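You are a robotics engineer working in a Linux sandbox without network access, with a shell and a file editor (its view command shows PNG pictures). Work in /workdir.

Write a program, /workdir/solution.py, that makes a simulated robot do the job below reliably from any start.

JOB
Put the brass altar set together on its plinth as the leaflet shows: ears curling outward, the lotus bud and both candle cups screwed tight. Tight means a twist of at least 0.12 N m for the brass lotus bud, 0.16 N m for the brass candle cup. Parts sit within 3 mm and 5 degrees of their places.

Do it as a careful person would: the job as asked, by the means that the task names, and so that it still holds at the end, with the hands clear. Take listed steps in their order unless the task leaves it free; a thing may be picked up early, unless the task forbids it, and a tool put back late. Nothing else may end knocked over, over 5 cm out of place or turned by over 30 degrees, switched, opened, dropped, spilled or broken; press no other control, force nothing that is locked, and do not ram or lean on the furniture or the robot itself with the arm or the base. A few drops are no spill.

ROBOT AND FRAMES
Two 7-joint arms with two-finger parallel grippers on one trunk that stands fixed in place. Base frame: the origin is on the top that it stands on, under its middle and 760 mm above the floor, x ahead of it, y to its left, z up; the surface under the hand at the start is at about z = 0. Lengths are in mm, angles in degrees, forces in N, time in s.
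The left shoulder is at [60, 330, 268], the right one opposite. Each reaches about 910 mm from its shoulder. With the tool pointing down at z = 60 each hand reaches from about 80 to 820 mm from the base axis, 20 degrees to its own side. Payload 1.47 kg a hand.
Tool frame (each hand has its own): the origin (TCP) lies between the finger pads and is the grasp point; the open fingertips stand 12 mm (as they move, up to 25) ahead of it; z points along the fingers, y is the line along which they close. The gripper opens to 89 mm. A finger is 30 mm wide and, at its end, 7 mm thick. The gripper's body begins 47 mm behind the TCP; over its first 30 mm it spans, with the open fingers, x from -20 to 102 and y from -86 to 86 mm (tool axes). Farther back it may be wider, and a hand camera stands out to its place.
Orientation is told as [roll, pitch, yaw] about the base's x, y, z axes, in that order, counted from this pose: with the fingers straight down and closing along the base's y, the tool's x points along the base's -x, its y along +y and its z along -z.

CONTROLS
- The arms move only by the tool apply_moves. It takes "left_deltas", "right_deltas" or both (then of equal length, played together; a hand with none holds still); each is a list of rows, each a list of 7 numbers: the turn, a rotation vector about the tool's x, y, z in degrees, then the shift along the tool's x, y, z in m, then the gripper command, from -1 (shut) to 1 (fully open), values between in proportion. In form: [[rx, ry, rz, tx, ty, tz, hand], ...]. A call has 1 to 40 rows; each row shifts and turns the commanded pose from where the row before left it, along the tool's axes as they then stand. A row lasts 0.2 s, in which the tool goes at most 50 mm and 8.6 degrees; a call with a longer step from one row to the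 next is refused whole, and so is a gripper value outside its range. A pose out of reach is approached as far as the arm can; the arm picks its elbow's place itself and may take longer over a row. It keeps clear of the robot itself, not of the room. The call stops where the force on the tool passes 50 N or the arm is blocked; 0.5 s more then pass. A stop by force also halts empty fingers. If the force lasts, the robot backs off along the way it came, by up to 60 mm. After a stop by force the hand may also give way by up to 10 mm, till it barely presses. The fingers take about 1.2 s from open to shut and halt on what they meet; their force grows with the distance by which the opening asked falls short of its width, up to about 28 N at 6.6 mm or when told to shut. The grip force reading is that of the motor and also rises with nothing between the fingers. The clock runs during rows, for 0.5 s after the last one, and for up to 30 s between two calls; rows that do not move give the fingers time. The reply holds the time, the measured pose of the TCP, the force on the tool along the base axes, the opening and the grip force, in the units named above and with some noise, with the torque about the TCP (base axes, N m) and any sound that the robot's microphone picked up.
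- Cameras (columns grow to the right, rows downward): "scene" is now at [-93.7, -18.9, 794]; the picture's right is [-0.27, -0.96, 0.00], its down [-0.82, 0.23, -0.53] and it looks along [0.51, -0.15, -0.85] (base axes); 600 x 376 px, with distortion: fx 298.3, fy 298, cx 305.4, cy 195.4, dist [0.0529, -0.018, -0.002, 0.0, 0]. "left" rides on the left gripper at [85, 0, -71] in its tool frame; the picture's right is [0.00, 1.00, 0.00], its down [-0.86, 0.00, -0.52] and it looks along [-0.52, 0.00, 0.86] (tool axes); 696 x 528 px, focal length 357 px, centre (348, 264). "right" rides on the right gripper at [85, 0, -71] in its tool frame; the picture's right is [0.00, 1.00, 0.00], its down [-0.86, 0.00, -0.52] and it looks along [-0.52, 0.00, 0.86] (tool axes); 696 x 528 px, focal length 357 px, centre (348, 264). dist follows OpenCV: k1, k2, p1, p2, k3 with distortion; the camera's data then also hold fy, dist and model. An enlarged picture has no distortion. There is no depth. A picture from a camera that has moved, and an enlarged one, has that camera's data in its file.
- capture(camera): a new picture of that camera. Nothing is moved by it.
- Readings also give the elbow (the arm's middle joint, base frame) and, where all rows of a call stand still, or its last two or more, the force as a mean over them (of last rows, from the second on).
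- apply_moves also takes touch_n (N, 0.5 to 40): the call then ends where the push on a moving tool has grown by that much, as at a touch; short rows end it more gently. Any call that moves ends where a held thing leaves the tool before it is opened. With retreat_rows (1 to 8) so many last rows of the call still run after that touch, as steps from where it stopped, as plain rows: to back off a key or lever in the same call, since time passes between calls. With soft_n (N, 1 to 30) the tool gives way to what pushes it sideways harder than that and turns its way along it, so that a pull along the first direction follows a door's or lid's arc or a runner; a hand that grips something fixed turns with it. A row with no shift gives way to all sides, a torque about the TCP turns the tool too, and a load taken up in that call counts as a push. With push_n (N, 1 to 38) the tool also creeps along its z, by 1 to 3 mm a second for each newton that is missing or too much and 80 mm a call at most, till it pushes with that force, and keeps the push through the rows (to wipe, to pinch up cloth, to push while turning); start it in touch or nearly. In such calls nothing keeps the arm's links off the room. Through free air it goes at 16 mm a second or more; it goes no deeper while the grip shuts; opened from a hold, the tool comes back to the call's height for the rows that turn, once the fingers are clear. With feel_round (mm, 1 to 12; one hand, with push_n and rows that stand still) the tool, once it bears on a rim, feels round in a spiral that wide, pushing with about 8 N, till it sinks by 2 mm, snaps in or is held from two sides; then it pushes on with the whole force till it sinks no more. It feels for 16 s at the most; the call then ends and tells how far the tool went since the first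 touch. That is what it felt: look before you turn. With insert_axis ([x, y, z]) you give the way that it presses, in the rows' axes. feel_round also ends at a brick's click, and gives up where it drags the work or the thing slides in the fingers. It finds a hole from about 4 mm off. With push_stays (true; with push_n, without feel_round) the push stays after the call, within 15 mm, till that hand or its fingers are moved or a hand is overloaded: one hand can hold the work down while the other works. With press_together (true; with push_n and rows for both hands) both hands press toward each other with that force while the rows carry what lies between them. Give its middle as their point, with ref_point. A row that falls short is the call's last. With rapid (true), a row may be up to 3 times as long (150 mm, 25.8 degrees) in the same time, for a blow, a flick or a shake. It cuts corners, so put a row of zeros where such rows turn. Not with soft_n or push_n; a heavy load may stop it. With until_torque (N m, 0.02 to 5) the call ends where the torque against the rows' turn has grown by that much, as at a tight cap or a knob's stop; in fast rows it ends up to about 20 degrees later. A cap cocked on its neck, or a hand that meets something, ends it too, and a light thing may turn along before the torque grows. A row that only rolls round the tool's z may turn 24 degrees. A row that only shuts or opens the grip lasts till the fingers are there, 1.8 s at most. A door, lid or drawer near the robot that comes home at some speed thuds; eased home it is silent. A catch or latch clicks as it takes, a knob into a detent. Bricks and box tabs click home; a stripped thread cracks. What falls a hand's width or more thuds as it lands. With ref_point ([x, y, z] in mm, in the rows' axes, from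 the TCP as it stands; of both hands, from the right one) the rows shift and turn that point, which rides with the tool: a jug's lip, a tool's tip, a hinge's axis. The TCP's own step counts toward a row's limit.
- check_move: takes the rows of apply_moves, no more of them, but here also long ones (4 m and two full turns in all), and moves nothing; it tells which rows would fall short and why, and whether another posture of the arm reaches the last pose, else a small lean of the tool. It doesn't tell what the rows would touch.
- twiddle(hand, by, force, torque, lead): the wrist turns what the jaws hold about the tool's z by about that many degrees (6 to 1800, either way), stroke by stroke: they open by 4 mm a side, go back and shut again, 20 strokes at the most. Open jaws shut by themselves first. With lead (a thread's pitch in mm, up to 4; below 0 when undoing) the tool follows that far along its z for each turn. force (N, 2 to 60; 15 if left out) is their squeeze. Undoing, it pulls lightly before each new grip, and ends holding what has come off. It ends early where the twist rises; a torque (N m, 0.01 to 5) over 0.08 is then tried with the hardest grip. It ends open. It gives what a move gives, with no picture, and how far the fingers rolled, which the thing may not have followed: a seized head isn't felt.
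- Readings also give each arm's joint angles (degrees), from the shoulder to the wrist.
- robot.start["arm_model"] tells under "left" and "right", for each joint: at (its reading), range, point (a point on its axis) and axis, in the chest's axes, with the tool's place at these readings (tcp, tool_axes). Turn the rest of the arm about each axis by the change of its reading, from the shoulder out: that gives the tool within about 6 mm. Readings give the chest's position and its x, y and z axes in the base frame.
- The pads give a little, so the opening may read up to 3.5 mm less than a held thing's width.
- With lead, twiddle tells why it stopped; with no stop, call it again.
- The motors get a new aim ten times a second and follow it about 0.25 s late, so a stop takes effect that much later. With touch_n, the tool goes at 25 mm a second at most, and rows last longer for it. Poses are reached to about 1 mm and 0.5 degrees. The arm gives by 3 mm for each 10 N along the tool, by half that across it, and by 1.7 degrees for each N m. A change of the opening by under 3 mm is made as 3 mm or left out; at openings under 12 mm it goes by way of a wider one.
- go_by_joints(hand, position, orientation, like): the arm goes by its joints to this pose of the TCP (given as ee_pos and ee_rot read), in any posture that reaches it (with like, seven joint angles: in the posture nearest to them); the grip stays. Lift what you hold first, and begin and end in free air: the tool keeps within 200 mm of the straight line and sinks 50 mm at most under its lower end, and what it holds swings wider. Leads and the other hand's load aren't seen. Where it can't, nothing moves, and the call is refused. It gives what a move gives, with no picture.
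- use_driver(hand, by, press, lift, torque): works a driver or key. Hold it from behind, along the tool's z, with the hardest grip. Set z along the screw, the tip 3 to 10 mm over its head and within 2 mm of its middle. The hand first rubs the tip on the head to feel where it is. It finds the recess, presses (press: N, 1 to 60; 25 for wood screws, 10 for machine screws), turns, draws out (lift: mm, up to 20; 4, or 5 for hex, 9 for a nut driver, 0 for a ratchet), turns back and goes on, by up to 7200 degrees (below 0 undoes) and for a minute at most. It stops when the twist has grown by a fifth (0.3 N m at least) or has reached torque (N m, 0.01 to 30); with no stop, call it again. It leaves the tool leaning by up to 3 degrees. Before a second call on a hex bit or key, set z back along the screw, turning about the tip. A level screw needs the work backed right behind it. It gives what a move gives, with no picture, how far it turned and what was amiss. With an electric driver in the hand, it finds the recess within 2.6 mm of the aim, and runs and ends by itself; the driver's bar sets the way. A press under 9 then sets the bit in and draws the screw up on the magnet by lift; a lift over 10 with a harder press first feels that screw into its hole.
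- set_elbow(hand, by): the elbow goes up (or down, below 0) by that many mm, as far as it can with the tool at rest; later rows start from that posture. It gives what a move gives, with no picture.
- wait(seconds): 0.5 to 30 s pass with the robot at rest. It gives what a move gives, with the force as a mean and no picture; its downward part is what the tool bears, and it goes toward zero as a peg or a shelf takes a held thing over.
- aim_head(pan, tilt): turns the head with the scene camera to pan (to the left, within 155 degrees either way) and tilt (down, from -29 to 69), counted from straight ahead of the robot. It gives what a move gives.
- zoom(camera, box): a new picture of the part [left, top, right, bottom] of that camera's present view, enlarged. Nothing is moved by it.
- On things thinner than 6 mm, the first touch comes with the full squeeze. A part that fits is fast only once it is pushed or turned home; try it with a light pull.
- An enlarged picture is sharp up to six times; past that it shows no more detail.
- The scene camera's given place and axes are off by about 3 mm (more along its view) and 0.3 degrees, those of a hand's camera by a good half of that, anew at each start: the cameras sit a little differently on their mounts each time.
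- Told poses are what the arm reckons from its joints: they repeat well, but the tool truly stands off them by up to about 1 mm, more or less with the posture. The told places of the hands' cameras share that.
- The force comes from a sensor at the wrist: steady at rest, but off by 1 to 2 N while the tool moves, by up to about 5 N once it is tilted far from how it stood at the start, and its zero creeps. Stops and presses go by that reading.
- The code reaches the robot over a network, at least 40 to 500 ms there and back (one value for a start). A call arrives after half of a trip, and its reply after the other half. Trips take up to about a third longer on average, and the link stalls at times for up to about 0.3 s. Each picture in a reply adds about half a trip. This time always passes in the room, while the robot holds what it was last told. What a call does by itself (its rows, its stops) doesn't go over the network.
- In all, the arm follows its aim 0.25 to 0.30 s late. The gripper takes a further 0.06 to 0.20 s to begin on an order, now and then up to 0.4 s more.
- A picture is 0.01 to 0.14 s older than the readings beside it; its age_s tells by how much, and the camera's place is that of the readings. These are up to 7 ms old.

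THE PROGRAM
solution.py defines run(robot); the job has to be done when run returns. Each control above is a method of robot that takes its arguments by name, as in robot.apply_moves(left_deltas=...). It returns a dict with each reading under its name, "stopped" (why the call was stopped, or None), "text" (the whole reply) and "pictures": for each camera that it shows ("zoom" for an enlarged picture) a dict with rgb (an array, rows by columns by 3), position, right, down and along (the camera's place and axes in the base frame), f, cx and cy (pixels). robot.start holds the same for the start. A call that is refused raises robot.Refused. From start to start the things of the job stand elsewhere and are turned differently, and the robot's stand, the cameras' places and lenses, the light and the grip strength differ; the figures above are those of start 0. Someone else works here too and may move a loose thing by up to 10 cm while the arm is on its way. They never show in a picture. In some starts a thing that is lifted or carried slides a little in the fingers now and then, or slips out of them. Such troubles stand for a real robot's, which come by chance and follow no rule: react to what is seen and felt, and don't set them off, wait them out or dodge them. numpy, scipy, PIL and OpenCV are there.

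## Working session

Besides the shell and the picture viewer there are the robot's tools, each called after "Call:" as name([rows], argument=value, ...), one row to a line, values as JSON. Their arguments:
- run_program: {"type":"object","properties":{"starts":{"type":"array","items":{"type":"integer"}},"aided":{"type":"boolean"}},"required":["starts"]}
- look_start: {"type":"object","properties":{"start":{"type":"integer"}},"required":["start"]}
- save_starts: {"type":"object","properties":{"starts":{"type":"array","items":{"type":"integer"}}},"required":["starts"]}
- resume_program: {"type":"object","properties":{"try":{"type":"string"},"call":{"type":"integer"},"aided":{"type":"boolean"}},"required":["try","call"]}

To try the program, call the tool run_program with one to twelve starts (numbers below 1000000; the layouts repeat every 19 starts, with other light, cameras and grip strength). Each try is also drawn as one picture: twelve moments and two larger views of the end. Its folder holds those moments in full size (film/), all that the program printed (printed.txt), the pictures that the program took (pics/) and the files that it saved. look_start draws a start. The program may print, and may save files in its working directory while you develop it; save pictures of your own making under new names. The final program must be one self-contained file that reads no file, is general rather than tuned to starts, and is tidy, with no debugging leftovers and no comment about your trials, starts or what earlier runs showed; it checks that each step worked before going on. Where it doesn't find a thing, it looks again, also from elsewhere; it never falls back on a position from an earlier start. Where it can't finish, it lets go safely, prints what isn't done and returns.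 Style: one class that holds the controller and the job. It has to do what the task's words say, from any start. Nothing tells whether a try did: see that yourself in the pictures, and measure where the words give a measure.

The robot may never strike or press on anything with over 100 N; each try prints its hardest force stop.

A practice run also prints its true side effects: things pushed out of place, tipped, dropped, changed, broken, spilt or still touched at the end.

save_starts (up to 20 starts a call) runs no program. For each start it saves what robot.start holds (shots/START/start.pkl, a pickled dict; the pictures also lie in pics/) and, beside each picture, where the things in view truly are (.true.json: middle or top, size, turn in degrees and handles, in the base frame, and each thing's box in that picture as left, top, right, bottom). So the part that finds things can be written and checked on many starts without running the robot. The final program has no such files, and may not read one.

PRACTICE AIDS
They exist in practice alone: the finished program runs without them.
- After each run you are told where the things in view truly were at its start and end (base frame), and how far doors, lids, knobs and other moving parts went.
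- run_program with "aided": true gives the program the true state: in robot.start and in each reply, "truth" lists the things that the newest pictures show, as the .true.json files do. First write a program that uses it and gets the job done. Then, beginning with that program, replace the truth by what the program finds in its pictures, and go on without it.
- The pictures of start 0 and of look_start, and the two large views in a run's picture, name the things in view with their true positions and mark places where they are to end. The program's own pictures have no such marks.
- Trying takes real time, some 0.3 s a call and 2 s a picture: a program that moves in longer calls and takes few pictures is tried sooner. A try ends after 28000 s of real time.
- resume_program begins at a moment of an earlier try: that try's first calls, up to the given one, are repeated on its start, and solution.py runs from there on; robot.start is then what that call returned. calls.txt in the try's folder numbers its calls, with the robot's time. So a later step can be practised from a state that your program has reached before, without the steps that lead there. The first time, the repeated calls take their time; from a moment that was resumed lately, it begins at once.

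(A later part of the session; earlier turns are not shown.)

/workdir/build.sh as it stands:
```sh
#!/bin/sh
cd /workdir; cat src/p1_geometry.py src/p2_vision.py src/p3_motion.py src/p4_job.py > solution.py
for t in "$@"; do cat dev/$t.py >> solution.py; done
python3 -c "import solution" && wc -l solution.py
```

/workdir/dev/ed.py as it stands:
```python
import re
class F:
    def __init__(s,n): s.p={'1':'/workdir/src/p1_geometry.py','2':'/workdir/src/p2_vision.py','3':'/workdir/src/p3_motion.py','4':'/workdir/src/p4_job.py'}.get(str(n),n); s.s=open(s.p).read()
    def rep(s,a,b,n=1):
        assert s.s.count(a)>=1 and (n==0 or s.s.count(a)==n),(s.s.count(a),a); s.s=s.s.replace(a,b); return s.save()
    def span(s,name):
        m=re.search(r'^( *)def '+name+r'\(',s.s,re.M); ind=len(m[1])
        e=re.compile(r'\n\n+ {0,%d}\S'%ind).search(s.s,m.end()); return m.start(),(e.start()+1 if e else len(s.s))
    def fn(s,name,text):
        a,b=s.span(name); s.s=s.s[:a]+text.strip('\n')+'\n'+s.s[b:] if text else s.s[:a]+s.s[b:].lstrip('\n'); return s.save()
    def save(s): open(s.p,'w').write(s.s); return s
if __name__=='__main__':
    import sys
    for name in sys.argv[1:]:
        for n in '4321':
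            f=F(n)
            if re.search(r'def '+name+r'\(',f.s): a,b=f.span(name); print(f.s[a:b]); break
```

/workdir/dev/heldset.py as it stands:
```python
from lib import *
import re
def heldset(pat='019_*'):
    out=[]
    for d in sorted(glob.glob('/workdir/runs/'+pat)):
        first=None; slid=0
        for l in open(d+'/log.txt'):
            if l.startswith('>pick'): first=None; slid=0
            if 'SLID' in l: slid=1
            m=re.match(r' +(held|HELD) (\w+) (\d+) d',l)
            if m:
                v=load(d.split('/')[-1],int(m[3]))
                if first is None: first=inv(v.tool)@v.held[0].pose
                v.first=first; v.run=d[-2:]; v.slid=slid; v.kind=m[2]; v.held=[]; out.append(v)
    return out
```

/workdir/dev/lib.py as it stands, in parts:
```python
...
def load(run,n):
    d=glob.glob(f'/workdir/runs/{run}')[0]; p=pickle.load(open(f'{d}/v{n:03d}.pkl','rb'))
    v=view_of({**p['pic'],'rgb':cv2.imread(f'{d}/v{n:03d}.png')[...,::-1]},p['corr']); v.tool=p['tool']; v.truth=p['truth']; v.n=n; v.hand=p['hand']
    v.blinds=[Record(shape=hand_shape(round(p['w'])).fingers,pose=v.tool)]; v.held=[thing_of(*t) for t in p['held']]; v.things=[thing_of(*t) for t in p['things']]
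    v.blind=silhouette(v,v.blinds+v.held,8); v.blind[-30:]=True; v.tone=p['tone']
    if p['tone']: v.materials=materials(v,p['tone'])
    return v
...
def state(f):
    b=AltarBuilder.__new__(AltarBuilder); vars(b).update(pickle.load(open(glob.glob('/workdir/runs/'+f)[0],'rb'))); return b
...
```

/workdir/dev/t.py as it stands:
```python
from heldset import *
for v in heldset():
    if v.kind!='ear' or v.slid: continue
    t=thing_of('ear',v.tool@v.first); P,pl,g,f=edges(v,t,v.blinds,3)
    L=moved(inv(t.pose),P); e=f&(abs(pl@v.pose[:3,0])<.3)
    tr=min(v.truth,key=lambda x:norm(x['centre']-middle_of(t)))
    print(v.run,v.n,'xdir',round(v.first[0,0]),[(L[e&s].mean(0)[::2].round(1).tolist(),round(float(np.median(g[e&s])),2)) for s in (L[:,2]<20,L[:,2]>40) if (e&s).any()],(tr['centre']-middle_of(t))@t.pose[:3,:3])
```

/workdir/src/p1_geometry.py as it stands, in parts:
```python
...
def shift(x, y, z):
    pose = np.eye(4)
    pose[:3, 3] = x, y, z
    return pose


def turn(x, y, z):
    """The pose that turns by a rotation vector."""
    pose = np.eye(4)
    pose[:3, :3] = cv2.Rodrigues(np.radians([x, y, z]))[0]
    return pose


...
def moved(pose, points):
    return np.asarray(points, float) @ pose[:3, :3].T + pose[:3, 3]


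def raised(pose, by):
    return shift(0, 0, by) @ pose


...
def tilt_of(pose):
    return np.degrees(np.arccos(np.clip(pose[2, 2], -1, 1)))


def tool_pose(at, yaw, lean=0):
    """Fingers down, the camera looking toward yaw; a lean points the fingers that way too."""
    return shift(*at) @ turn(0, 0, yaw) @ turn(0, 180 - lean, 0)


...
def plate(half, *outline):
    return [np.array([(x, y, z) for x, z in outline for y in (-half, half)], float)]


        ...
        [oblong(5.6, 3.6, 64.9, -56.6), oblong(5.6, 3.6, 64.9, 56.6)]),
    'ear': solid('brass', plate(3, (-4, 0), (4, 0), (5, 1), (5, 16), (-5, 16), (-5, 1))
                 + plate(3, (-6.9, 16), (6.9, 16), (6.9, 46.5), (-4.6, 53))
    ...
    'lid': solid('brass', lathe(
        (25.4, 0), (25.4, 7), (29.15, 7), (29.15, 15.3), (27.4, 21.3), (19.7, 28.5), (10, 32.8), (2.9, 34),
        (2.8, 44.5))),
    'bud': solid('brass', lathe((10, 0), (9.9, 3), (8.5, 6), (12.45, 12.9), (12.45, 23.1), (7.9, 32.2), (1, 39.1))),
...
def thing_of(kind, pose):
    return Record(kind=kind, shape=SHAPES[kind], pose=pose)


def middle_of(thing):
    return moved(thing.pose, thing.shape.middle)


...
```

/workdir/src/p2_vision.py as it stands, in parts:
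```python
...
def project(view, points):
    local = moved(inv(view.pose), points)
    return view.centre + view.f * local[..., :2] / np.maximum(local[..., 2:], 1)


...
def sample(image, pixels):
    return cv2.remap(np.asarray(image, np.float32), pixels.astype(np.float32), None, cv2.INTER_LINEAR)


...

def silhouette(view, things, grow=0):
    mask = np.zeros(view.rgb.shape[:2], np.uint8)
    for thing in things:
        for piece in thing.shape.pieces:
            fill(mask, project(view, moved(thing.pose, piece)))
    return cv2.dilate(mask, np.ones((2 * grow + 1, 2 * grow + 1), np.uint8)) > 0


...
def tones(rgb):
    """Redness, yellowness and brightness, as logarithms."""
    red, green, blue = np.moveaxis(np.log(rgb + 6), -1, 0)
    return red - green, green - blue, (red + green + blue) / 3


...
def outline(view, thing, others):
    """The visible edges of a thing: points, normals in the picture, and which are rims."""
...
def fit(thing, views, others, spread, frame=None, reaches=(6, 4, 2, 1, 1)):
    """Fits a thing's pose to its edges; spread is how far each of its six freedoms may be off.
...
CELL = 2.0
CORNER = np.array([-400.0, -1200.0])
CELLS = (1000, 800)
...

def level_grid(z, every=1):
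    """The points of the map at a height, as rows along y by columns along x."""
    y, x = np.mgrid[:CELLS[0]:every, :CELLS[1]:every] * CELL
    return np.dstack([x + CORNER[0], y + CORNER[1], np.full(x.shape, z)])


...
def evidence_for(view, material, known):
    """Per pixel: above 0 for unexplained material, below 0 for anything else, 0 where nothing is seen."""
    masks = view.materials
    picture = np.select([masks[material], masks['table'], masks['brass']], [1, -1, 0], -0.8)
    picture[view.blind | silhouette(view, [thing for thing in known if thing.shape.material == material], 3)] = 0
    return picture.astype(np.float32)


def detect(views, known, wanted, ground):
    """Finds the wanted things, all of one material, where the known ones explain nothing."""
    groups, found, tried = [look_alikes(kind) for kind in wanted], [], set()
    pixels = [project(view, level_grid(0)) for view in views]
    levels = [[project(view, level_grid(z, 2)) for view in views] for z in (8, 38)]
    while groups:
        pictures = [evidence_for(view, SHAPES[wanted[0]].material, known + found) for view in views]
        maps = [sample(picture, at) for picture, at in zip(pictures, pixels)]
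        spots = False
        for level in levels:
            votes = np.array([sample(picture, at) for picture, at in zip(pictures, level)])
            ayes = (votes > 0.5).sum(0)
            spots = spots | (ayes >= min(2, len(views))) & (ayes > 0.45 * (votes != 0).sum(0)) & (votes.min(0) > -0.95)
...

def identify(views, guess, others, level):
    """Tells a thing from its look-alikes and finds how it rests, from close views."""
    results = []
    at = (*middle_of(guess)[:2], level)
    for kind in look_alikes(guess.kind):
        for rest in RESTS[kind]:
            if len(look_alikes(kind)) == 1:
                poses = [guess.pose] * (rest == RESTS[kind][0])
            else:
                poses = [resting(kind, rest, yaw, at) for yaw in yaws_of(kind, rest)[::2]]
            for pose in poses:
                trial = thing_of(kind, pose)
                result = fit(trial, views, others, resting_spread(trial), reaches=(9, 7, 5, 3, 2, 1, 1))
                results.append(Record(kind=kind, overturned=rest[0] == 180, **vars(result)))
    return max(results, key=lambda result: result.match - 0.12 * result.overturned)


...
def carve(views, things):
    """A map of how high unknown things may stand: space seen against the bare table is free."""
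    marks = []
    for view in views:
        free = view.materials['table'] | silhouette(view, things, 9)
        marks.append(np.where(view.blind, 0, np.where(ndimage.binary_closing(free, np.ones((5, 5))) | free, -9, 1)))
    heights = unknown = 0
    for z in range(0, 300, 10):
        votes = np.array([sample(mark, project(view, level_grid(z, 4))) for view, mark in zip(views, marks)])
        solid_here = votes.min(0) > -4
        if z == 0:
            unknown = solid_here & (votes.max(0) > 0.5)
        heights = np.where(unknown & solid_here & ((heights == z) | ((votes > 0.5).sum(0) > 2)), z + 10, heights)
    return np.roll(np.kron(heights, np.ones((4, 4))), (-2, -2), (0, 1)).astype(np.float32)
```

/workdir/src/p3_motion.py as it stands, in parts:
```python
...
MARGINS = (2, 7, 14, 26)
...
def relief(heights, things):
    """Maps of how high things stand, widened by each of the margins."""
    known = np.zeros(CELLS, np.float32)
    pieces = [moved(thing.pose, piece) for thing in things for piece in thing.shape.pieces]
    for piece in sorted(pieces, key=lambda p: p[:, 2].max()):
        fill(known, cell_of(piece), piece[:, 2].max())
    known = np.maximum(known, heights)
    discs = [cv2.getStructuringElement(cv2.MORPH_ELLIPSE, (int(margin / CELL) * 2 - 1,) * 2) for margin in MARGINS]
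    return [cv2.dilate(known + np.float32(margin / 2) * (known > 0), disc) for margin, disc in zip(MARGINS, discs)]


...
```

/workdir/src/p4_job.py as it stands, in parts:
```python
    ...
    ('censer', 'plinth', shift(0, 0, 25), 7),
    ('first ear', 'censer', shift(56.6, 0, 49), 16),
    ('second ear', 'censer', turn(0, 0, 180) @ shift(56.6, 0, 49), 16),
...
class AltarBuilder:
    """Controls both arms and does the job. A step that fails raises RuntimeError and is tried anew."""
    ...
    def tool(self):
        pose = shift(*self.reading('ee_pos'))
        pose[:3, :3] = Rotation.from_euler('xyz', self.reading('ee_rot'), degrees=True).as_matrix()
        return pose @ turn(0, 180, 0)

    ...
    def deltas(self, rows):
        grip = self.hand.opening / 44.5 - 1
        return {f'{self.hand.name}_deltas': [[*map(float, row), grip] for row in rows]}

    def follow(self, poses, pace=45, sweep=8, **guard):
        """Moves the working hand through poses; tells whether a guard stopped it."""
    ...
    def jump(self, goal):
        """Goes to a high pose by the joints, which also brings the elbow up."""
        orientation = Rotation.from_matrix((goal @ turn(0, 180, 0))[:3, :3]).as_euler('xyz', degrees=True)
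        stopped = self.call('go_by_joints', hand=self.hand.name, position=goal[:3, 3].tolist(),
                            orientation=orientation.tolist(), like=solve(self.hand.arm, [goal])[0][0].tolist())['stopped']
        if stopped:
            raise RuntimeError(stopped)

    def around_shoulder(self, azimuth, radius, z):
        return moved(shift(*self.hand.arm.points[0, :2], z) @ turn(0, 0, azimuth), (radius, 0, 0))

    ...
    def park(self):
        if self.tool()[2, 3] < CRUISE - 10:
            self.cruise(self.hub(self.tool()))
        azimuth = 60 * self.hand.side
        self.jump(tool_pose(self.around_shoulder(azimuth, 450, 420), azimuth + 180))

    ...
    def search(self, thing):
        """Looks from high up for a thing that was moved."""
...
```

View /workdir/tmp/a.png

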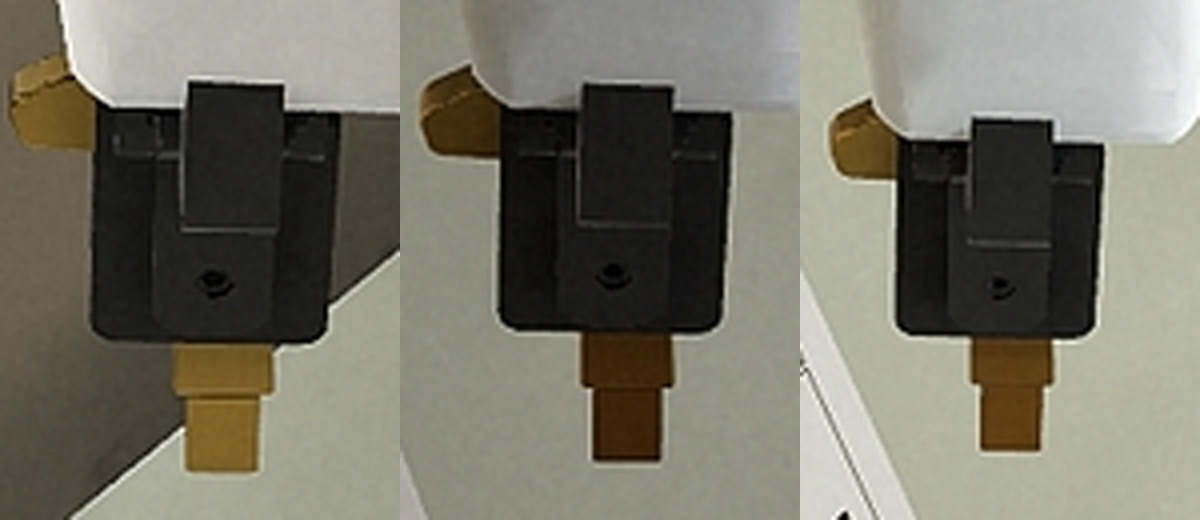

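```bash
cd /workdir && cat > dev/exp.py <<'E'

def run(robot):
    import re
    b=AltarBuilder(robot); L,R=b.hands
    for pan in (75,150,-75,-150):
        r=robot.aim_head(pan=pan,tilt=20); print(list(r['pictures']),end=' ')
        cv2.imwrite(f'room{pan}.png',robot.capture(camera='scene')['pictures']['scene']['rgb'][...,::-1])
    for b.hand in L,R: b.follow([raised(b.tool(), max(400 - b.tool()[2, 3], 0))])
    if abs(robot.start['head pan, tilt'][0]+25)>99: return
    b.hand=R; b.park()
    for az,rad,z in ((60,450,420),(90,560,420)):
        b.hand=L; b.jump(tool_pose(b.around_shoulder(az,rad,z),az+180)); print('\nPARK',az,rad,b.state['left_elbow'])
        b.hand=R
        for zz in (80,200,330):
            out=[]
            for d in (-30,-55,-80):
                for roll in (90,180,270):
                    at=moved(shift(60,330,zz)@turn(0,0,d),(300,0,0)); end=moved(shift(60,330,zz)@turn(0,0,d),(60,0,0))
                    if not out and zz==80: b.jump(tool_pose((330,50,400),235))
                    yaw=70+roll
                    rows=b.rows([tool_pose(at,yaw)],400,100); n=len(rows)
                    rows=b.rows([tool_pose(at+(end-at)*k/12,yaw) for k in range(13)],400,100)
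                    t=robot.check_move(**b.deltas(rows))['text']
                    m=re.search(r'row (\d+): (.*?);',t)
                    if not out and zz==80: print(t[:400])
                    out.append((300-20*(int(m[1])-n),m[2][-9:]) if m else None)
            print(zz,out)
        b.park()
E
./build.sh exp
```

```text
1576 solution.py
```

Call:
run_program(starts=[23,25], aided=true)

```text
start 23: the program crashed; ended at 33 s after 42 calls; force stops 1, the hardest at 85 N; side effects: none; picture: runs/020_start23/film.png
truly, at the start (base frame, mm): rosewood plinth middle [371.0, -68.0, 16.0], turned -50.0 degrees; brass censer middle [269.0, -131.0, 47.0], turned -43.0 degrees; brass ear middle [199.0, 183.0, 44.0], turned -50.0 degrees; brass ear middle [240.0, 133.0, 44.0], turned -50.0 degrees; censer lid middle [198.0, -268.0, 23.0], turned -145.0 degrees; brass candlestick middle [174.0, 66.0, 62.0], turned 39.0 degrees; brass drip pan middle [358.0, -294.0, 8.0], turned 156.0 degrees; brass candlestick middle [238.0, -359.0, 62.0], turned 169.0 degrees; brass drip pan middle [420.0, -380.0, 8.0], turned -144.0 degrees; brass lotus bud middle [467.0, -306.0, 13.0], turned -38.0 degrees; brass candle cup middle [573.0, -405.0, 13.0], turned -61.0 degrees; altar set leaflet middle [510.0, 134.0, 133.0], turned -69.0 degrees; blue plug middle [539.0, -499.0, 7.0], turned -50.0 degrees; yellow plug middle [564.0, -530.0, 7.0], turned -50.0 degrees; green plug middle [590.0, -561.0, 7.0], turned -50.0 degrees; left party speaker middle [762.0, -427.0, 87.0], turned -50.0 degrees
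truly, at the end (base frame, mm): rosewood plinth middle [371.0, -68.0, 16.0], turned -50.0 degrees; brass censer middle [269.0, -131.0, 47.0], turned -43.0 degrees; brass ear middle [199.0, 183.0, 44.0], turned -50.0 degrees; brass ear middle [240.0, 133.0, 44.0], turned -50.0 degrees; censer lid middle [198.0, -268.0, 23.0], turned -145.0 degrees; brass candlestick middle [174.0, 66.0, 62.0], turned 39.0 degrees; brass drip pan middle [358.0, -294.0, 8.0], turned 156.0 degrees; brass candlestick middle [238.0, -359.0, 62.0], turned 169.0 degrees; brass drip pan middle [420.0, -380.0, 8.0], turned -144.0 degrees; brass lotus bud middle [467.0, -306.0, 13.0], turned -38.0 degrees; brass candle cup middle [261.0, -461.0, 13.0], turned 107.0 degrees; brass candle cup middle [573.0, -405.0, 13.0], turned -61.0 degrees
[] [] [] [] 
PARK 60 450 [78.1, 363.8, 562.9]
right hand would fall short: row 8, 9, 10, 11, 12, 13 (row 8: the arm would meet the other arm; short by 19.0 mm and 0.0 degrees; no clear posture reaches the last pose from here)
80 [(160, 'other arm'), (180, 'other arm'), (160, 'other arm'), (160, 'other arm'), (160, 'other arm'), (160, 'other arm'), (140, 'other arm'), (140, "ot's body"), (140, 'other arm')]
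200 [(180, 'other arm'), (220, 'other arm'), (240, 'other arm'), (160, 'other arm'), (180, 'other arm'), (160, 'other arm'), (180, 'other arm'), (200, 'other arm'), (180, 'other arm')]
330 [(160, 'other arm'), (200, 'other arm'), (200, 'other arm'), (160, 'other arm'), (160, 'other arm'), (160, 'other arm'), (180, 'other arm'), (200, 'other arm'), (180, 'other arm')]
Traceback (most recent call last):
  File "solution.py", line 1560, in run
    b.hand=L; b.jump(tool_pose(b.around_shoulder(az,rad,z),az+180)); print('\nPARK',az,rad,b.state['left_elbow'])
              ~~~~~~^^^^^^^^^^^^^^^^^^^^^^^^^^^^^^^^^^^^^^^^^^^^^^^
  File "solution.py", line 888, in jump
    raise RuntimeError(stopped)
RuntimeError: stopped (left hand): the force on the tool passed its limit at 85 N (the readings are from after the stop); the commanded pose is now the measured one

start 25: the program ran to its end; ended at 39 s after 71 calls; force stops 0; side effects: none; picture: runs/020_start25/film.png
truly, at the start (base frame, mm): rosewood plinth middle [347.0, -500.0, 16.0], turned 132.0 degrees; brass censer middle [442.0, -409.0, 47.0], turned 132.0 degrees; brass ear middle [568.0, -667.0, 44.0], turned 160.0 degrees; brass ear middle [507.0, -644.0, 44.0], turned 160.0 degrees; censer lid middle [513.0, -347.0, 23.0], turned 131.0 degrees; brass candlestick middle [344.0, -319.0, 62.0], turned 128.0 degrees; brass drip pan middle [279.0, -228.0, 8.0], turned -3.0 degrees; brass candlestick middle [415.0, -145.0, 62.0], turned 133.0 degrees; brass drip pan middle [131.0, -237.0, 8.0], turned 131.0 degrees; brass lotus bud middle [494.0, -192.0, 13.0], turned -8.0 degrees; brass candle cup middle [417.0, -280.0, 13.0], turned -128.0 degrees; brass candle cup middle [174.0,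 -133.0, 13.0], turned -114.0 degrees; altar set leaflet middle [162.0, -662.0, 133.0], turned 141.0 degrees; slotted block middle [541.0, -657.0, 11.0], turned 160.0 degrees; blue plug middle [152.0, -66.0, 7.0], turned 131.0 degrees
truly, at the end (base frame, mm): rosewood plinth middle [347.0, -500.0, 16.0], turned 132.0 degrees; brass censer middle [442.0, -409.0, 47.0], turned 132.0 degrees; brass ear middle [568.0, -667.0, 44.0], turned 160.0 degrees; brass ear middle [507.0, -644.0, 44.0], turned 160.0 degrees; censer lid middle [513.0, -347.0, 23.0], turned 131.0 degrees; brass candlestick middle [344.0, -319.0, 62.0], turned 128.0 degrees; brass drip pan middle [279.0, -228.0, 8.0], turned -3.0 degrees; brass candlestick middle [415.0, -145.0, 62.0], turned 133.0 degrees; brass drip pan middle [131.0, -237.0, 8.0], turned 131.0 degrees; brass lotus bud middle [494.0, -192.0, 13.0], turned -8.0 degrees; brass candle cup middle [417.0, -280.0, 13.0], turned -128.0 degrees; brass candle cup middle [174.0, -133.0, 13.0], turned -114.0 degrees; altar set leaflet middle [162.0, -662.0, 133.0], turned 141.0 degrees
[] [] [] [] 
PARK 60 450 [77.9, 363.0, 563.1]
right hand would fall short: row 8, 9, 10, 11, 12, 13 (row 8: the arm would meet the other arm; short by 19.0 mm and 0.0 degrees; no clear posture reaches the last pose from here)
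80 [(160, 'other arm'), (180, 'other arm'), (160, 'other arm'), (160, 'other arm'), (160, 'other arm'), (160, 'other arm'), (140, 'other arm'), (140, "ot's body"), (140, 'other arm')]
200 [(180, 'other arm'), (220, 'other arm'), (240, 'other arm'), (160, 'other arm'), (160, 'other arm'), (160, 'other arm'), (180, 'other arm'), (200, 'other arm'), (180, 'other arm')]
330 [(160, 'other arm'), (200, 'other arm'), (200, 'other arm'), (160, 'other arm'), (160, 'other arm'), (180, 'other arm'), (180, 'other arm'), (200, 'other arm'), (180, 'other arm')]

PARK 90 560 [60.9, 498.9, 513.1]
right hand would fall short: row 9, 10, 11, 12, 13 (row 9: the arm would meet the other arm; short by 20.0 mm and 0.0 degrees; no clear posture reaches the last pose from here)
80 [(140, 'other arm'), (140, 'other arm'), (160, "ot's body"), (120, 'other arm'), (100, 'other arm'), (120, "ot's body"), (120, "ot's body"), (140, "ot's body"), (120, "ot's body")]
200 [(160, 'other arm'), (160, 'other arm'), (200, 'other arm'), (140, 'other arm'), (160, 'other arm'), (140, 'other arm'), (140, 'other arm'), (160, 'other arm'), (140, 'other arm')]
330 [(140, 'other arm'), (120, 'other arm'), (140, 'other arm'), (120, 'other arm'), (120, 'other arm'), (120, 'other arm'), (100, 'other arm'), (100, 'other arm'), (100, 'other arm')]
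```

```bash
cd /workdir && tail -3 runs/020_start23/calls.txt; python3 - <<'E'
import cv2,numpy as np
ims=[np.hstack([cv2.imread(f'/workdir/runs/020_start{r}/room{p}.png') for p in ps]) for r in (23,25) for ps in ((150,75),(-75,-150))]
cv2.imwrite('/workdir/tmp/a.png',cv2.resize(np.vstack(ims),None,fx=.9,fy=.9))
E
ls runs/020_start23/film; ls runs/020_start23/pics | tail
```

```text
40 28.1 s check_move
41 31.0 s go_by_joints
42 32.5 s go_by_joints
00_0s.png
01_2s.png
02_2s.png
03_4s.png
04_8s.png
05_11s.png
06_11s.png
07_17s.png
08_24s.png
09_31s.png
10_31s.png
11_33s.png
000_scene.json
000_scene.png
002_scene.json
002_scene.png
004_scene.json
004_scene.png
006_scene.json
006_scene.png
008_scene.json
008_scene.png
```

View /workdir/tmp/a.png

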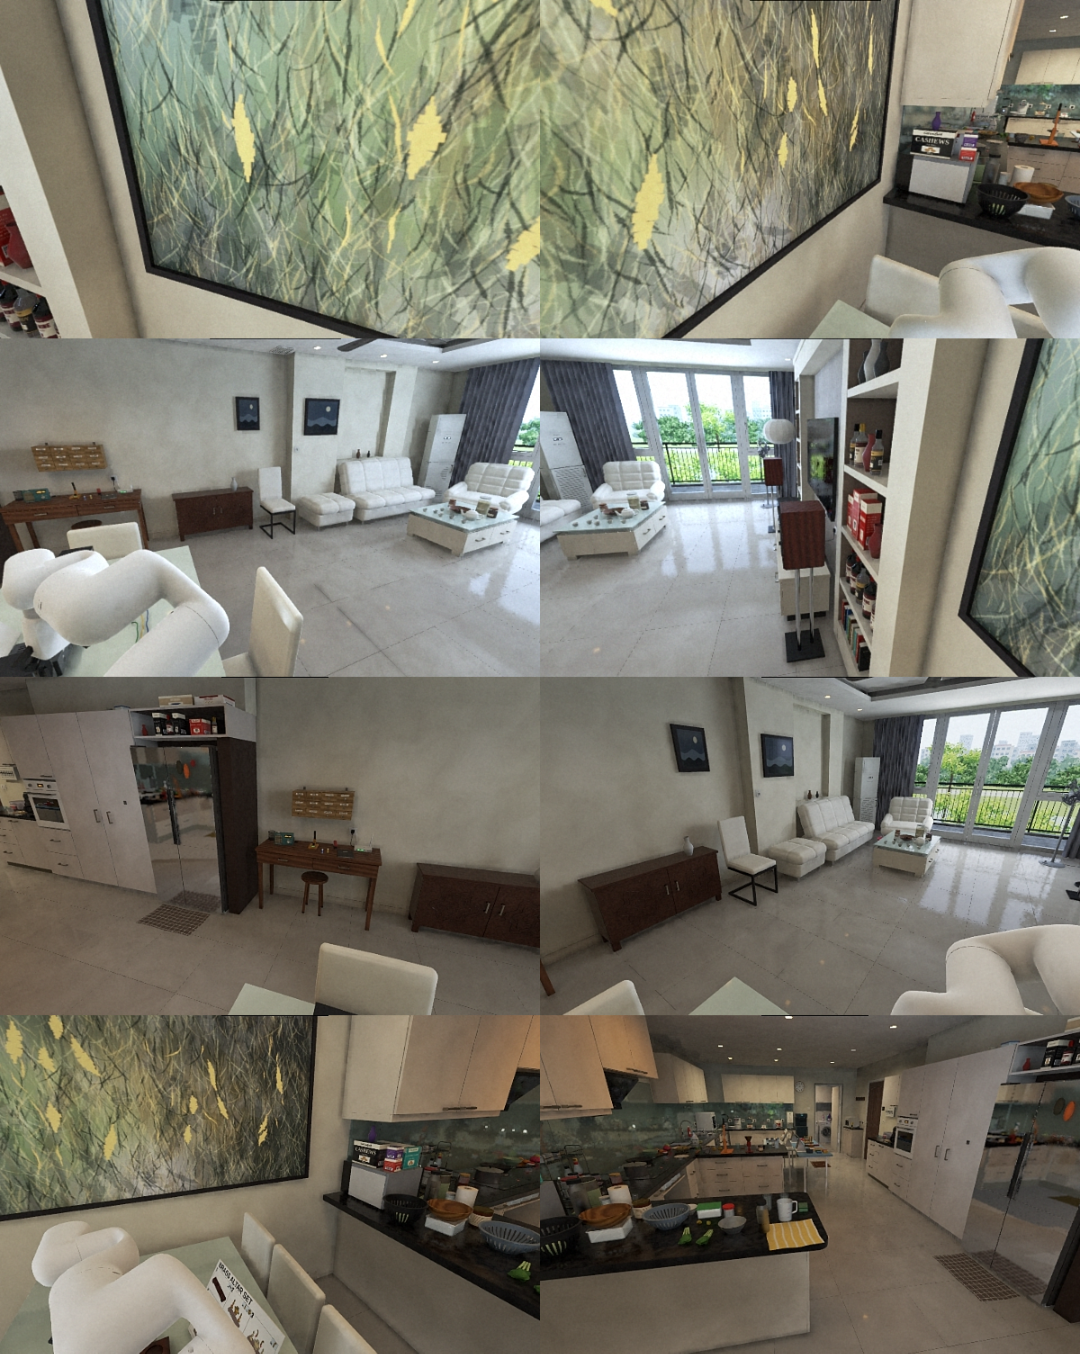

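```bash
cd /workdir/dev && cat > e.py <<'E'
from ed import F
f=F(1)
f.rep("""        (25.4, 0), (25.4, 7), (29.15, 7), (29.15, 15.3), (27.4, 21.3), (19.7, 28.5), (10, 32.8), (2.9, 34),
        (2.8, 44.5))),""","""        (23.9, 0), (24.6, 6.6), (29.1, 6.6), (29.1, 15.8), (26.55, 23.2), (19.8, 29.4), (11, 33.2), (2.9, 34),
        (2.7, 44.5))),""")
f.rep("plate(3, (-4, 0), (4, 0), (5, 1), (5, 16), (-5, 16), (-5, 1))","plate(3, (-4.5, 1.2), (4.5, 1.2), (5, 2.5), (5, 16), (-5, 16), (-5, 2.5))")
f=F(2)
f.rep("""    y, x = np.mgrid[:CELLS[0]:every, :CELLS[1]:every] * CELL
    return np.dstack([x + CORNER[0], y + CORNER[1], np.full(x.shape, z)])""","""    y, x = np.ogrid[:CELLS[0]:every, :CELLS[1]:every]
    frame = (inv(view.pose) @ shift(*CORNER, z)).astype(np.float32)
    right, down, along = (np.float32(a * CELL * x) + np.float32(b * CELL * y) + c for a, b, _, c in frame[:3])
    return np.dstack([right, down]) * np.float32(view.f) / np.maximum(along, 1)[..., None] + np.float32(view.centre)""")
f.rep('''def level_grid(z, every=1):
    """The points of the map at a height, as rows along y by columns along x."""''','''def level_pixels(view, z, every=1):
    """Where a view sees the cells of the map at a height, as rows along y by columns along x."""''')
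f.rep("project(view, level_grid(0))","level_pixels(view, 0)").rep("project(view, level_grid(z, 2))","level_pixels(view, z, 2)").rep("project(view, level_grid(z, 4))","level_pixels(view, z, 4)")
f.rep("""    picture = np.select([masks[material], masks['table'], masks['brass']], [1, -1, 0], -0.8)
""","""    own = masks[material]
    if material == 'rosewood':  # the parts hide much of the plinth
        own = own | masks['brass'] & (cv2.morphologyEx(np.uint8(own), cv2.MORPH_CLOSE, disc(45)) > 0)
    picture = np.select([own, masks['table'], masks['brass']], [1, -1, 0], -0.8)
""")
f.rep('''def silhouette(''','''def disc(radius):
    return cv2.getStructuringElement(cv2.MORPH_ELLIPSE, (2 * radius + 1, 2 * radius + 1))


def silhouette(''')
f.rep("""                results.append(Record(kind=kind, overturned=rest[0] == 180, **vars(result)))
    return max(results, key=lambda result: result.match - 0.12 * result.overturned)
""","""                odds = -0.12 * (rest[0] == 180) + (kind == 'pan') * (0.15 if pierced(views[0], result.pose) else -0.15)
                results.append(Record(kind=kind, odds=odds, **vars(result)))
    return max(results, key=lambda result: result.match + result.odds)
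""")
f.rep('''def identify(''','''def pierced(view, pose):
    """Whether a pan's hole is seen at a pose; from above, a pan and the lid have the same outline."""
    colour = sample(view.rgb, project(view, moved(pose, (0, 0, 2)))[None, None])
    return tones(colour)[1].item() - view.tone[1] < 0.33


def identify(''')
f=F(3)
f.rep("""    discs = [cv2.getStructuringElement(cv2.MORPH_ELLIPSE, (int(margin / CELL) * 2 - 1,) * 2) for margin in MARGINS]
    return [cv2.dilate(known + np.float32(margin / 2) * (known > 0), disc) for margin, disc in zip(MARGINS, discs)]""",
"""    return [cv2.dilate(known + np.float32(margin / 2) * (known > 0), disc(int(margin / CELL) - 1)) for margin in MARGINS]""")
f.rep("shift(56.6, 0, 49), 16)","shift(56.6, 0, 49), 15)",2)
E
python3 e.py; cat > t.py <<'E'
from lib import *
import re
for d in sorted(glob.glob('/workdir/runs/01[89]_*')):
    o=[]
    for l in open(d+'/log.txt'):
        m=re.search(r'identify (lid|pan) -> \w+ \[(\d+)\].*was \[(.*)\]',l)
        if m:
            v=load(d.split('/')[-1],int(m[2])); at=np.array(m[3].split(),float); t=min(v.things,key=lambda t:norm(middle_of(t)-at))
            tr=min(v.truth,key=lambda x:norm(x['centre']-at))
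            r=identify([v],t,[x for x in v.things if x is not t],0)
            y=tones(sample(v.rgb, project(v, moved(r.pose, (0, 0, 2)))[None, None]))[1].item()-v.tone[1]
            o.append(f"{'' if r.kind in tr['name'] else '!!'}{r.kind[0]}{r.match:.2f}/{y:.2f}")
    print(d[-2:],*o)
E
python3 t.py
```

```text
22
24 l0.92/0.71 p0.93/0.06 p0.89/0.00
25
26 l1.00/0.66 l0.97/0.65 p0.93/0.05 p0.92/0.02
21 l0.99/0.66 p0.93/0.04 p0.92/0.06 l0.76/0.73 l0.76/0.70 l0.76/0.71
22 l1.00/0.67 p0.93/0.03 p0.93/0.05 l0.98/0.69 p0.93/0.06 p0.93/0.07 l0.98/0.67 p0.93/0.08 p0.94/0.07 l0.99/0.67 p0.93/0.07 p0.93/0.09 l0.99/0.68 p0.93/0.07 p0.93/0.09
23
25 l0.94/0.67
27 l0.91/0.73 l0.91/0.65 p0.93/0.06 p0.94/0.07
28 l0.97/0.67 !!p0.00/-0.01 l0.90/0.73 l0.94/0.71 l0.99/0.64 p0.93/0.08 p0.93/0.06 p0.93/0.08 l0.94/0.72 l0.92/0.66 p0.92/0.05 p0.92/0.04
29 l0.94/0.60 p0.94/0.05 p0.93/0.08
30 l0.99/0.68 p0.94/0.03 p0.93/0.04 l0.99/0.64 p0.95/0.06 p0.93/0.06 l1.00/0.70 p0.94/0.04 !!l0.63/0.01 !!l0.64/0.02 !!l0.60/-0.00 p0.94/0.06
31 l0.97/0.67 l0.96/0.63 p0.93/0.04 p0.93/0.01
33 !!p0.00/-0.02 l1.00/0.66 p0.92/0.06 p0.93/0.07
35Traceback (most recent call last):
  File "/workdir/dev/e.py", line 45, in <module>
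    f.rep("shift(56.6, 0, 49), 16)","shift(56.6, 0, 49), 15)",2)
    ~~~~~^^^^^^^^^^^^^^^^^^^^^^^^^^^^^^^^^^^^^^^^^^^^^^^^^^^^^^^
  File "/workdir/dev/ed.py", line 5, in rep
    assert s.s.count(a)>=1 and (n==0 or s.s.count(a)==n),(s.s.count(a),a); s.s=s.s.replace(a,b); return s.save()
           ^^^^^^^^^^^^^^^^^^^^^^^^^^^^^^^^^^^^^^^^^^^^^
AssertionError: (0, 'shift(56.6, 0, 49), 16)')
```

```bash
cd /workdir/dev && cat > e.py <<'E'
from ed import F
F(4).rep("shift(56.6, 0, 49), 16)","shift(56.6, 0, 49), 15)",2)
f=F(2)
f.rep("(0.15 if pierced(views[0], result.pose) else -0.15)","(0.4 if pierced(views[0], result.pose) else -0.2)")
f.fn('pierced','''
def pierced(view, pose):
    """Whether a pan's hole is seen at a pose; from above, a pan and the lid have the same outline."""
    _, yellow, bright = tones(sample(view.rgb, project(view, moved(pose, (0, 0, 2)))[None, None])[0, 0])
    return yellow - view.tone[1] < 0.33 and bright > np.log(np.median(view.rgb)) - 1.1
''')
f.rep("np.r_[spread, 0.1]  #","np.r_[spread, 0.02]  #")
E
python3 e.py; sed -i 's/\[1\].item()-v.tone\[1\]/[2].item()-np.log(np.median(v.rgb))/' t.py; python3 t.py
cat > t2.py <<'E'
from heldset import *
def fh(view,kind,local,SW,SX,SWING):
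    thing=thing_of(kind,view.tool@local); pads=view.tool@shift(0,0,15)
    others=view.things
    res=[fit(thing,[view],others,(0.15 if kind=='ear' else 1,.5,.1,.05,0.1,.2),pads,(3,2,1,1))]
    for drop in range(2,33,5):
        lever=(middle_of(thing)-pads[:3,3])@np.cross(pads[:3,1],(0,0,1))
        p=raised(pads@turn(0,drop*lever*SWING,0)@inv(pads)@thing.pose,-drop)
        res.append(fit(thing_of(kind,p),[view],others,(SX+abs(pads[2,0]),.5,2,.1,SW,.2),pads,(5,3,2,1,1)))
    sc=[r.match+r.ends+.25*(r is res[0]) for r in res]
    return res[int(np.argmax(sc))],int(np.argmax(sc))
H=heldset()
for SW,SX,SWING in ((.3,.05,.03),):
  E={}
  for v in H:
    r,i=fh(v,v.kind,v.first,SW,SX,SWING); t=thing_of(v.kind,r.pose); tr=min(v.truth,key=lambda x:norm(x['centre']-middle_of(t)))
    e=(tr['centre']-middle_of(t))@v.tool[:3,:3]; dt=tilt_of(r.pose)-tr['tilt']; E.setdefault(v.kind,[]).append([*e,dt])
    if abs(e).max()>1.6 or abs(dt)>2.5 or r.match<.55 or (v.slid and v.kind=='ear'): print(v.run,v.n,v.kind,'slid',v.slid,i,f'{r.match:.2f} {r.ends:.2f}',e,'tilt',tr['tilt'],round(tilt_of(r.pose),1),'d',(inv(v.tool)@r.pose-v.first)[:3:2,3])
  for k,e in E.items(): print(k,len(e),np.mean(e,0),np.std(e,0))
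E
python3 t2.py
```

```text
22
24 l0.92/-0.73 p0.93/-0.61 p0.89/-0.68
25
26 l1.00/-0.72 l0.96/-0.81 p0.93/-0.57 p0.92/-0.79
21 l0.99/-0.70 p0.93/-0.58 p0.92/-0.57 l0.91/-0.72 l0.90/-0.62 l0.90/-0.62
22 l1.00/-0.54 p0.93/-0.59 p0.92/-0.59 l0.99/-0.54 p0.94/-0.75 p0.93/-0.76 l0.98/-0.55 p0.94/-0.78 p0.93/-0.82 l1.00/-0.54 p0.93/-0.79 p0.93/-0.80 l0.99/-0.53 p0.94/-0.78 p0.93/-0.89
23
25 l0.95/-0.58
27 l0.91/-0.66 l0.91/-0.77 p0.94/-0.51 p0.94/-0.75
28 l0.96/-0.87 !!p0.00/0.05 l0.95/-0.60 l0.95/-0.60 l0.99/-0.72 p0.93/-0.57 p0.93/-0.77 p0.93/-0.57 l0.94/-0.70 l0.92/-0.83 p0.92/-0.43 p0.92/-0.65
29 l0.95/-0.67 p0.94/-0.66 p0.93/-0.62
30 l0.99/-0.63 p0.94/-0.44 p0.93/-0.57 l0.99/-0.64 p0.95/-0.69 p0.93/-0.76 l1.00/-0.68 p0.94/-0.48 p0.71/-0.55 p0.61/-0.56 p0.72/-0.60 p0.94/-0.94
31 l0.97/-0.74 l0.96/-0.72 p0.93/-0.60 p0.93/-0.72
33 !!p0.00/0.07 l1.00/-0.69 p0.92/-0.60 p0.93/-0.62
35
22 20 candlestick slid 0 1 0.92 0.96 [-0.03  0.45 -1.64] tilt 1 0.3 d [-0.72  1.04]
25 37 ear slid 1 1 0.87 1.00 [-1.32  0.3   0.57] tilt 1 0.1 d [0.04 3.29]
25 38 ear slid 1 1 0.91 1.00 [-1.3   0.39  0.53] tilt 1 0.1 d [0.01 3.33]
25 40 ear slid 1 0 0.73 0.60 [-1.03 -0.19  3.86] tilt 1 0.3 d [0.14 0.12]
25 42 ear slid 1 1 0.87 1.00 [-1.45  0.11 -0.52] tilt 1 0.0 d [0.03 3.31]
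25 43 ear slid 1 1 0.84 0.80 [-1.44  0.09 -0.49] tilt 1 0.0 d [-0.   3.3]
25 45 ear slid 1 0 0.74 0.60 [-0.51  0.11  3.61] tilt 1 0.3 d [0.15 0.13]
25 47 ear slid 1 1 0.84 0.90 [-1.4   0.26  0.36] tilt 1 0.3 d [-0.02  3.22]
25 48 ear slid 1 1 0.87 1.00 [-1.39  0.26  0.31] tilt 1 0.3 d [-0.03  3.27]
25 50 ear slid 1 2 0.92 0.70 [-0.26  0.53  0.5 ] tilt 2 1.1 d [0.78 6.72]
25 51 ear slid 1 2 1.00 1.00 [-0.51  0.38 -0.33] tilt 3 2.1 d [ 1.63 11.47]
25 52 ear slid 1 2 1.00 1.00 [-0.51  0.38 -0.34] tilt 3 2.1 d [ 1.65 11.48]
25 54 ear slid 1 2 1.00 1.00 [-0.5   0.04 -0.29] tilt 3 1.5 d [ 1.28 12.19]
25 56 ear slid 1 2 1.00 1.00 [-0.87  0.99  0.24] tilt 3 2.2 d [ 1.64 11.42]
25 57 ear slid 1 2 1.00 1.00 [-0.88  0.99  0.34] tilt 3 2.2 d [ 1.64 11.32]
25 59 ear slid 1 2 1.00 1.00 [-0.13  0.07 -0.73] tilt 3 1.8 d [ 1.19 12.26]
25 61 ear slid 1 2 1.00 1.00 [-0.62  0.06  0.05] tilt 3 2.2 d [ 1.64 11.36]
25 62 ear slid 1 2 1.00 1.00 [-0.61  0.07  0.19] tilt 3 2.2 d [ 1.61 11.33]
25 64 ear slid 1 2 1.00 1.00 [-0.45  0.34 -0.45] tilt 3 1.7 d [ 1.21 12.14]
25 66 ear slid 1 2 1.00 1.00 [-1.15  0.05  0.07] tilt 0 0.6 d [ 1.62 10.91]
25 86 ear slid 1 1 0.89 0.60 [-1.    0.33  0.54] tilt 1 0.4 d [0.18 4.32]
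25 87 ear slid 1 1 0.88 1.00 [-1.08 -0.04 -0.04] tilt 1 0.3 d [0.06 3.9 ]
25 88 ear slid 1 1 0.90 1.00 [-1.05  0.05 -0.09] tilt 1 0.4 d [0.   3.97]
25 90 ear slid 1 1 0.86 0.50 [-0.41 -0.13 -0.22] tilt 1 0.1 d [0.26 4.58]
28 41 ear slid 1 3 1.00 1.00 [-0.63  0.58  0.45] tilt 2 2.6 d [1.86 7.27]
28 42 ear slid 1 2 0.95 1.00 [-0.89  0.36  0.24] tilt 2 1.6 d [1.33 7.34]
28 43 ear slid 1 2 0.95 1.00 [-1.    0.38  0.35] tilt 2 1.6 d [1.36 7.32]
28 45 ear slid 1 2 1.00 1.00 [-0.09  0.65  0.73] tilt 2 1.7 d [1.35 7.31]
28 47 ear slid 1 2 0.97 1.00 [-0.46 -0.33  1.05] tilt 2 1.9 d [1.21 7.47]
28 48 ear slid 1 2 0.95 0.90 [-0.44 -0.25  1.21] tilt 2 1.9 d [1.19 7.43]
28 50 ear slid 1 3 0.97 0.90 [-0.14  0.29  0.22] tilt 2 2.4 d [1.53 7.31]
29 54 bud slid 0 0 0.96 1.00 [-0.76  0.08  1.65] tilt 0 0.1 d [0.36 0.19]
31 44 ear slid 1 1 0.97 0.90 [-1.06  0.06 -0.25] tilt 1 0.6 d [0.14 5.11]
31 45 ear slid 1 2 0.89 1.00 [ 0.68 -0.41  0.08] tilt 1 1.5 d [0.83 4.08]
31 46 ear slid 1 2 0.92 1.00 [ 0.64 -0.43  1.01] tilt 1 1.8 d [1.03 4.09]
31 48 ear slid 1 1 1.00 1.00 [-0.93  0.08  0.63] tilt 1 1.0 d [0.5  4.25]
33 39 ear slid 1 1 0.98 0.90 [-0.64 -0.51  0.41] tilt 1 0.6 d [0.27 3.36]
33 40 ear slid 1 2 0.88 1.00 [-0.69  0.23  0.87] tilt 1 1.0 d [0.75 3.22]
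33 41 ear slid 1 1 0.83 0.90 [-0.6   0.3   0.61] tilt 1 0.3 d [0.2  3.55]
33 43 ear slid 1 3 1.00 1.00 [-0.89 -0.3   0.7 ] tilt 3 3.0 d [ 2.23 11.31]
33 44 ear slid 1 4 1.00 1.00 [-0.83  0.46  0.51] tilt 3 3.6 d [ 2.43 11.32]
33 45 ear slid 1 4 0.98 1.00 [-0.88  0.64  0.17] tilt 3 3.5 d [ 2.34 11.37]
33 47 ear slid 1 3 1.00 1.00 [-0.67 -0.16 -0.01] tilt 3 3.2 d [ 2.23 11.28]
33 49 ear slid 1 3 1.00 1.00 [-0.76  0.54  0.84] tilt 3 2.8 d [ 2.23 11.29]
33 50 ear slid 1 3 0.98 1.00 [-0.77  0.55  0.82] tilt 3 2.8 d [ 2.27 11.3 ]
33 52 ear slid 1 3 1.00 1.00 [-0.53 -0.09  0.18] tilt 3 2.7 d [ 2.28 11.23]
33 101 cup slid 0 0 0.99 0.98 [ 0.03 -0.39  0.41] tilt 3 0.3 d [0.38 0.12]
candlestick 26 [ 0.09  0.11 -0.23  0.18] [0.46 0.47 0.55 0.36]
censer 12 [0.33 0.07 0.41 0.14] [0.46 0.42 0.45 0.28]
ear 70 [-0.5   0.17  0.34 -0.19] [0.54 0.42 0.73 0.58]
lid 10 [0.   0.17 0.28 0.05] [0.49 0.4  0.39 0.4 ]
bud 17 [0.13 0.28 0.16 0.16] [0.45 0.39 0.6  0.46]
pan 12 [0.37 0.44 0.11 0.21] [0.52 0.42 0.28 0.29]
cup 25 [ 0.14  0.33  0.47 -0.22] [0.47 0.49 0.43 0.82]
```

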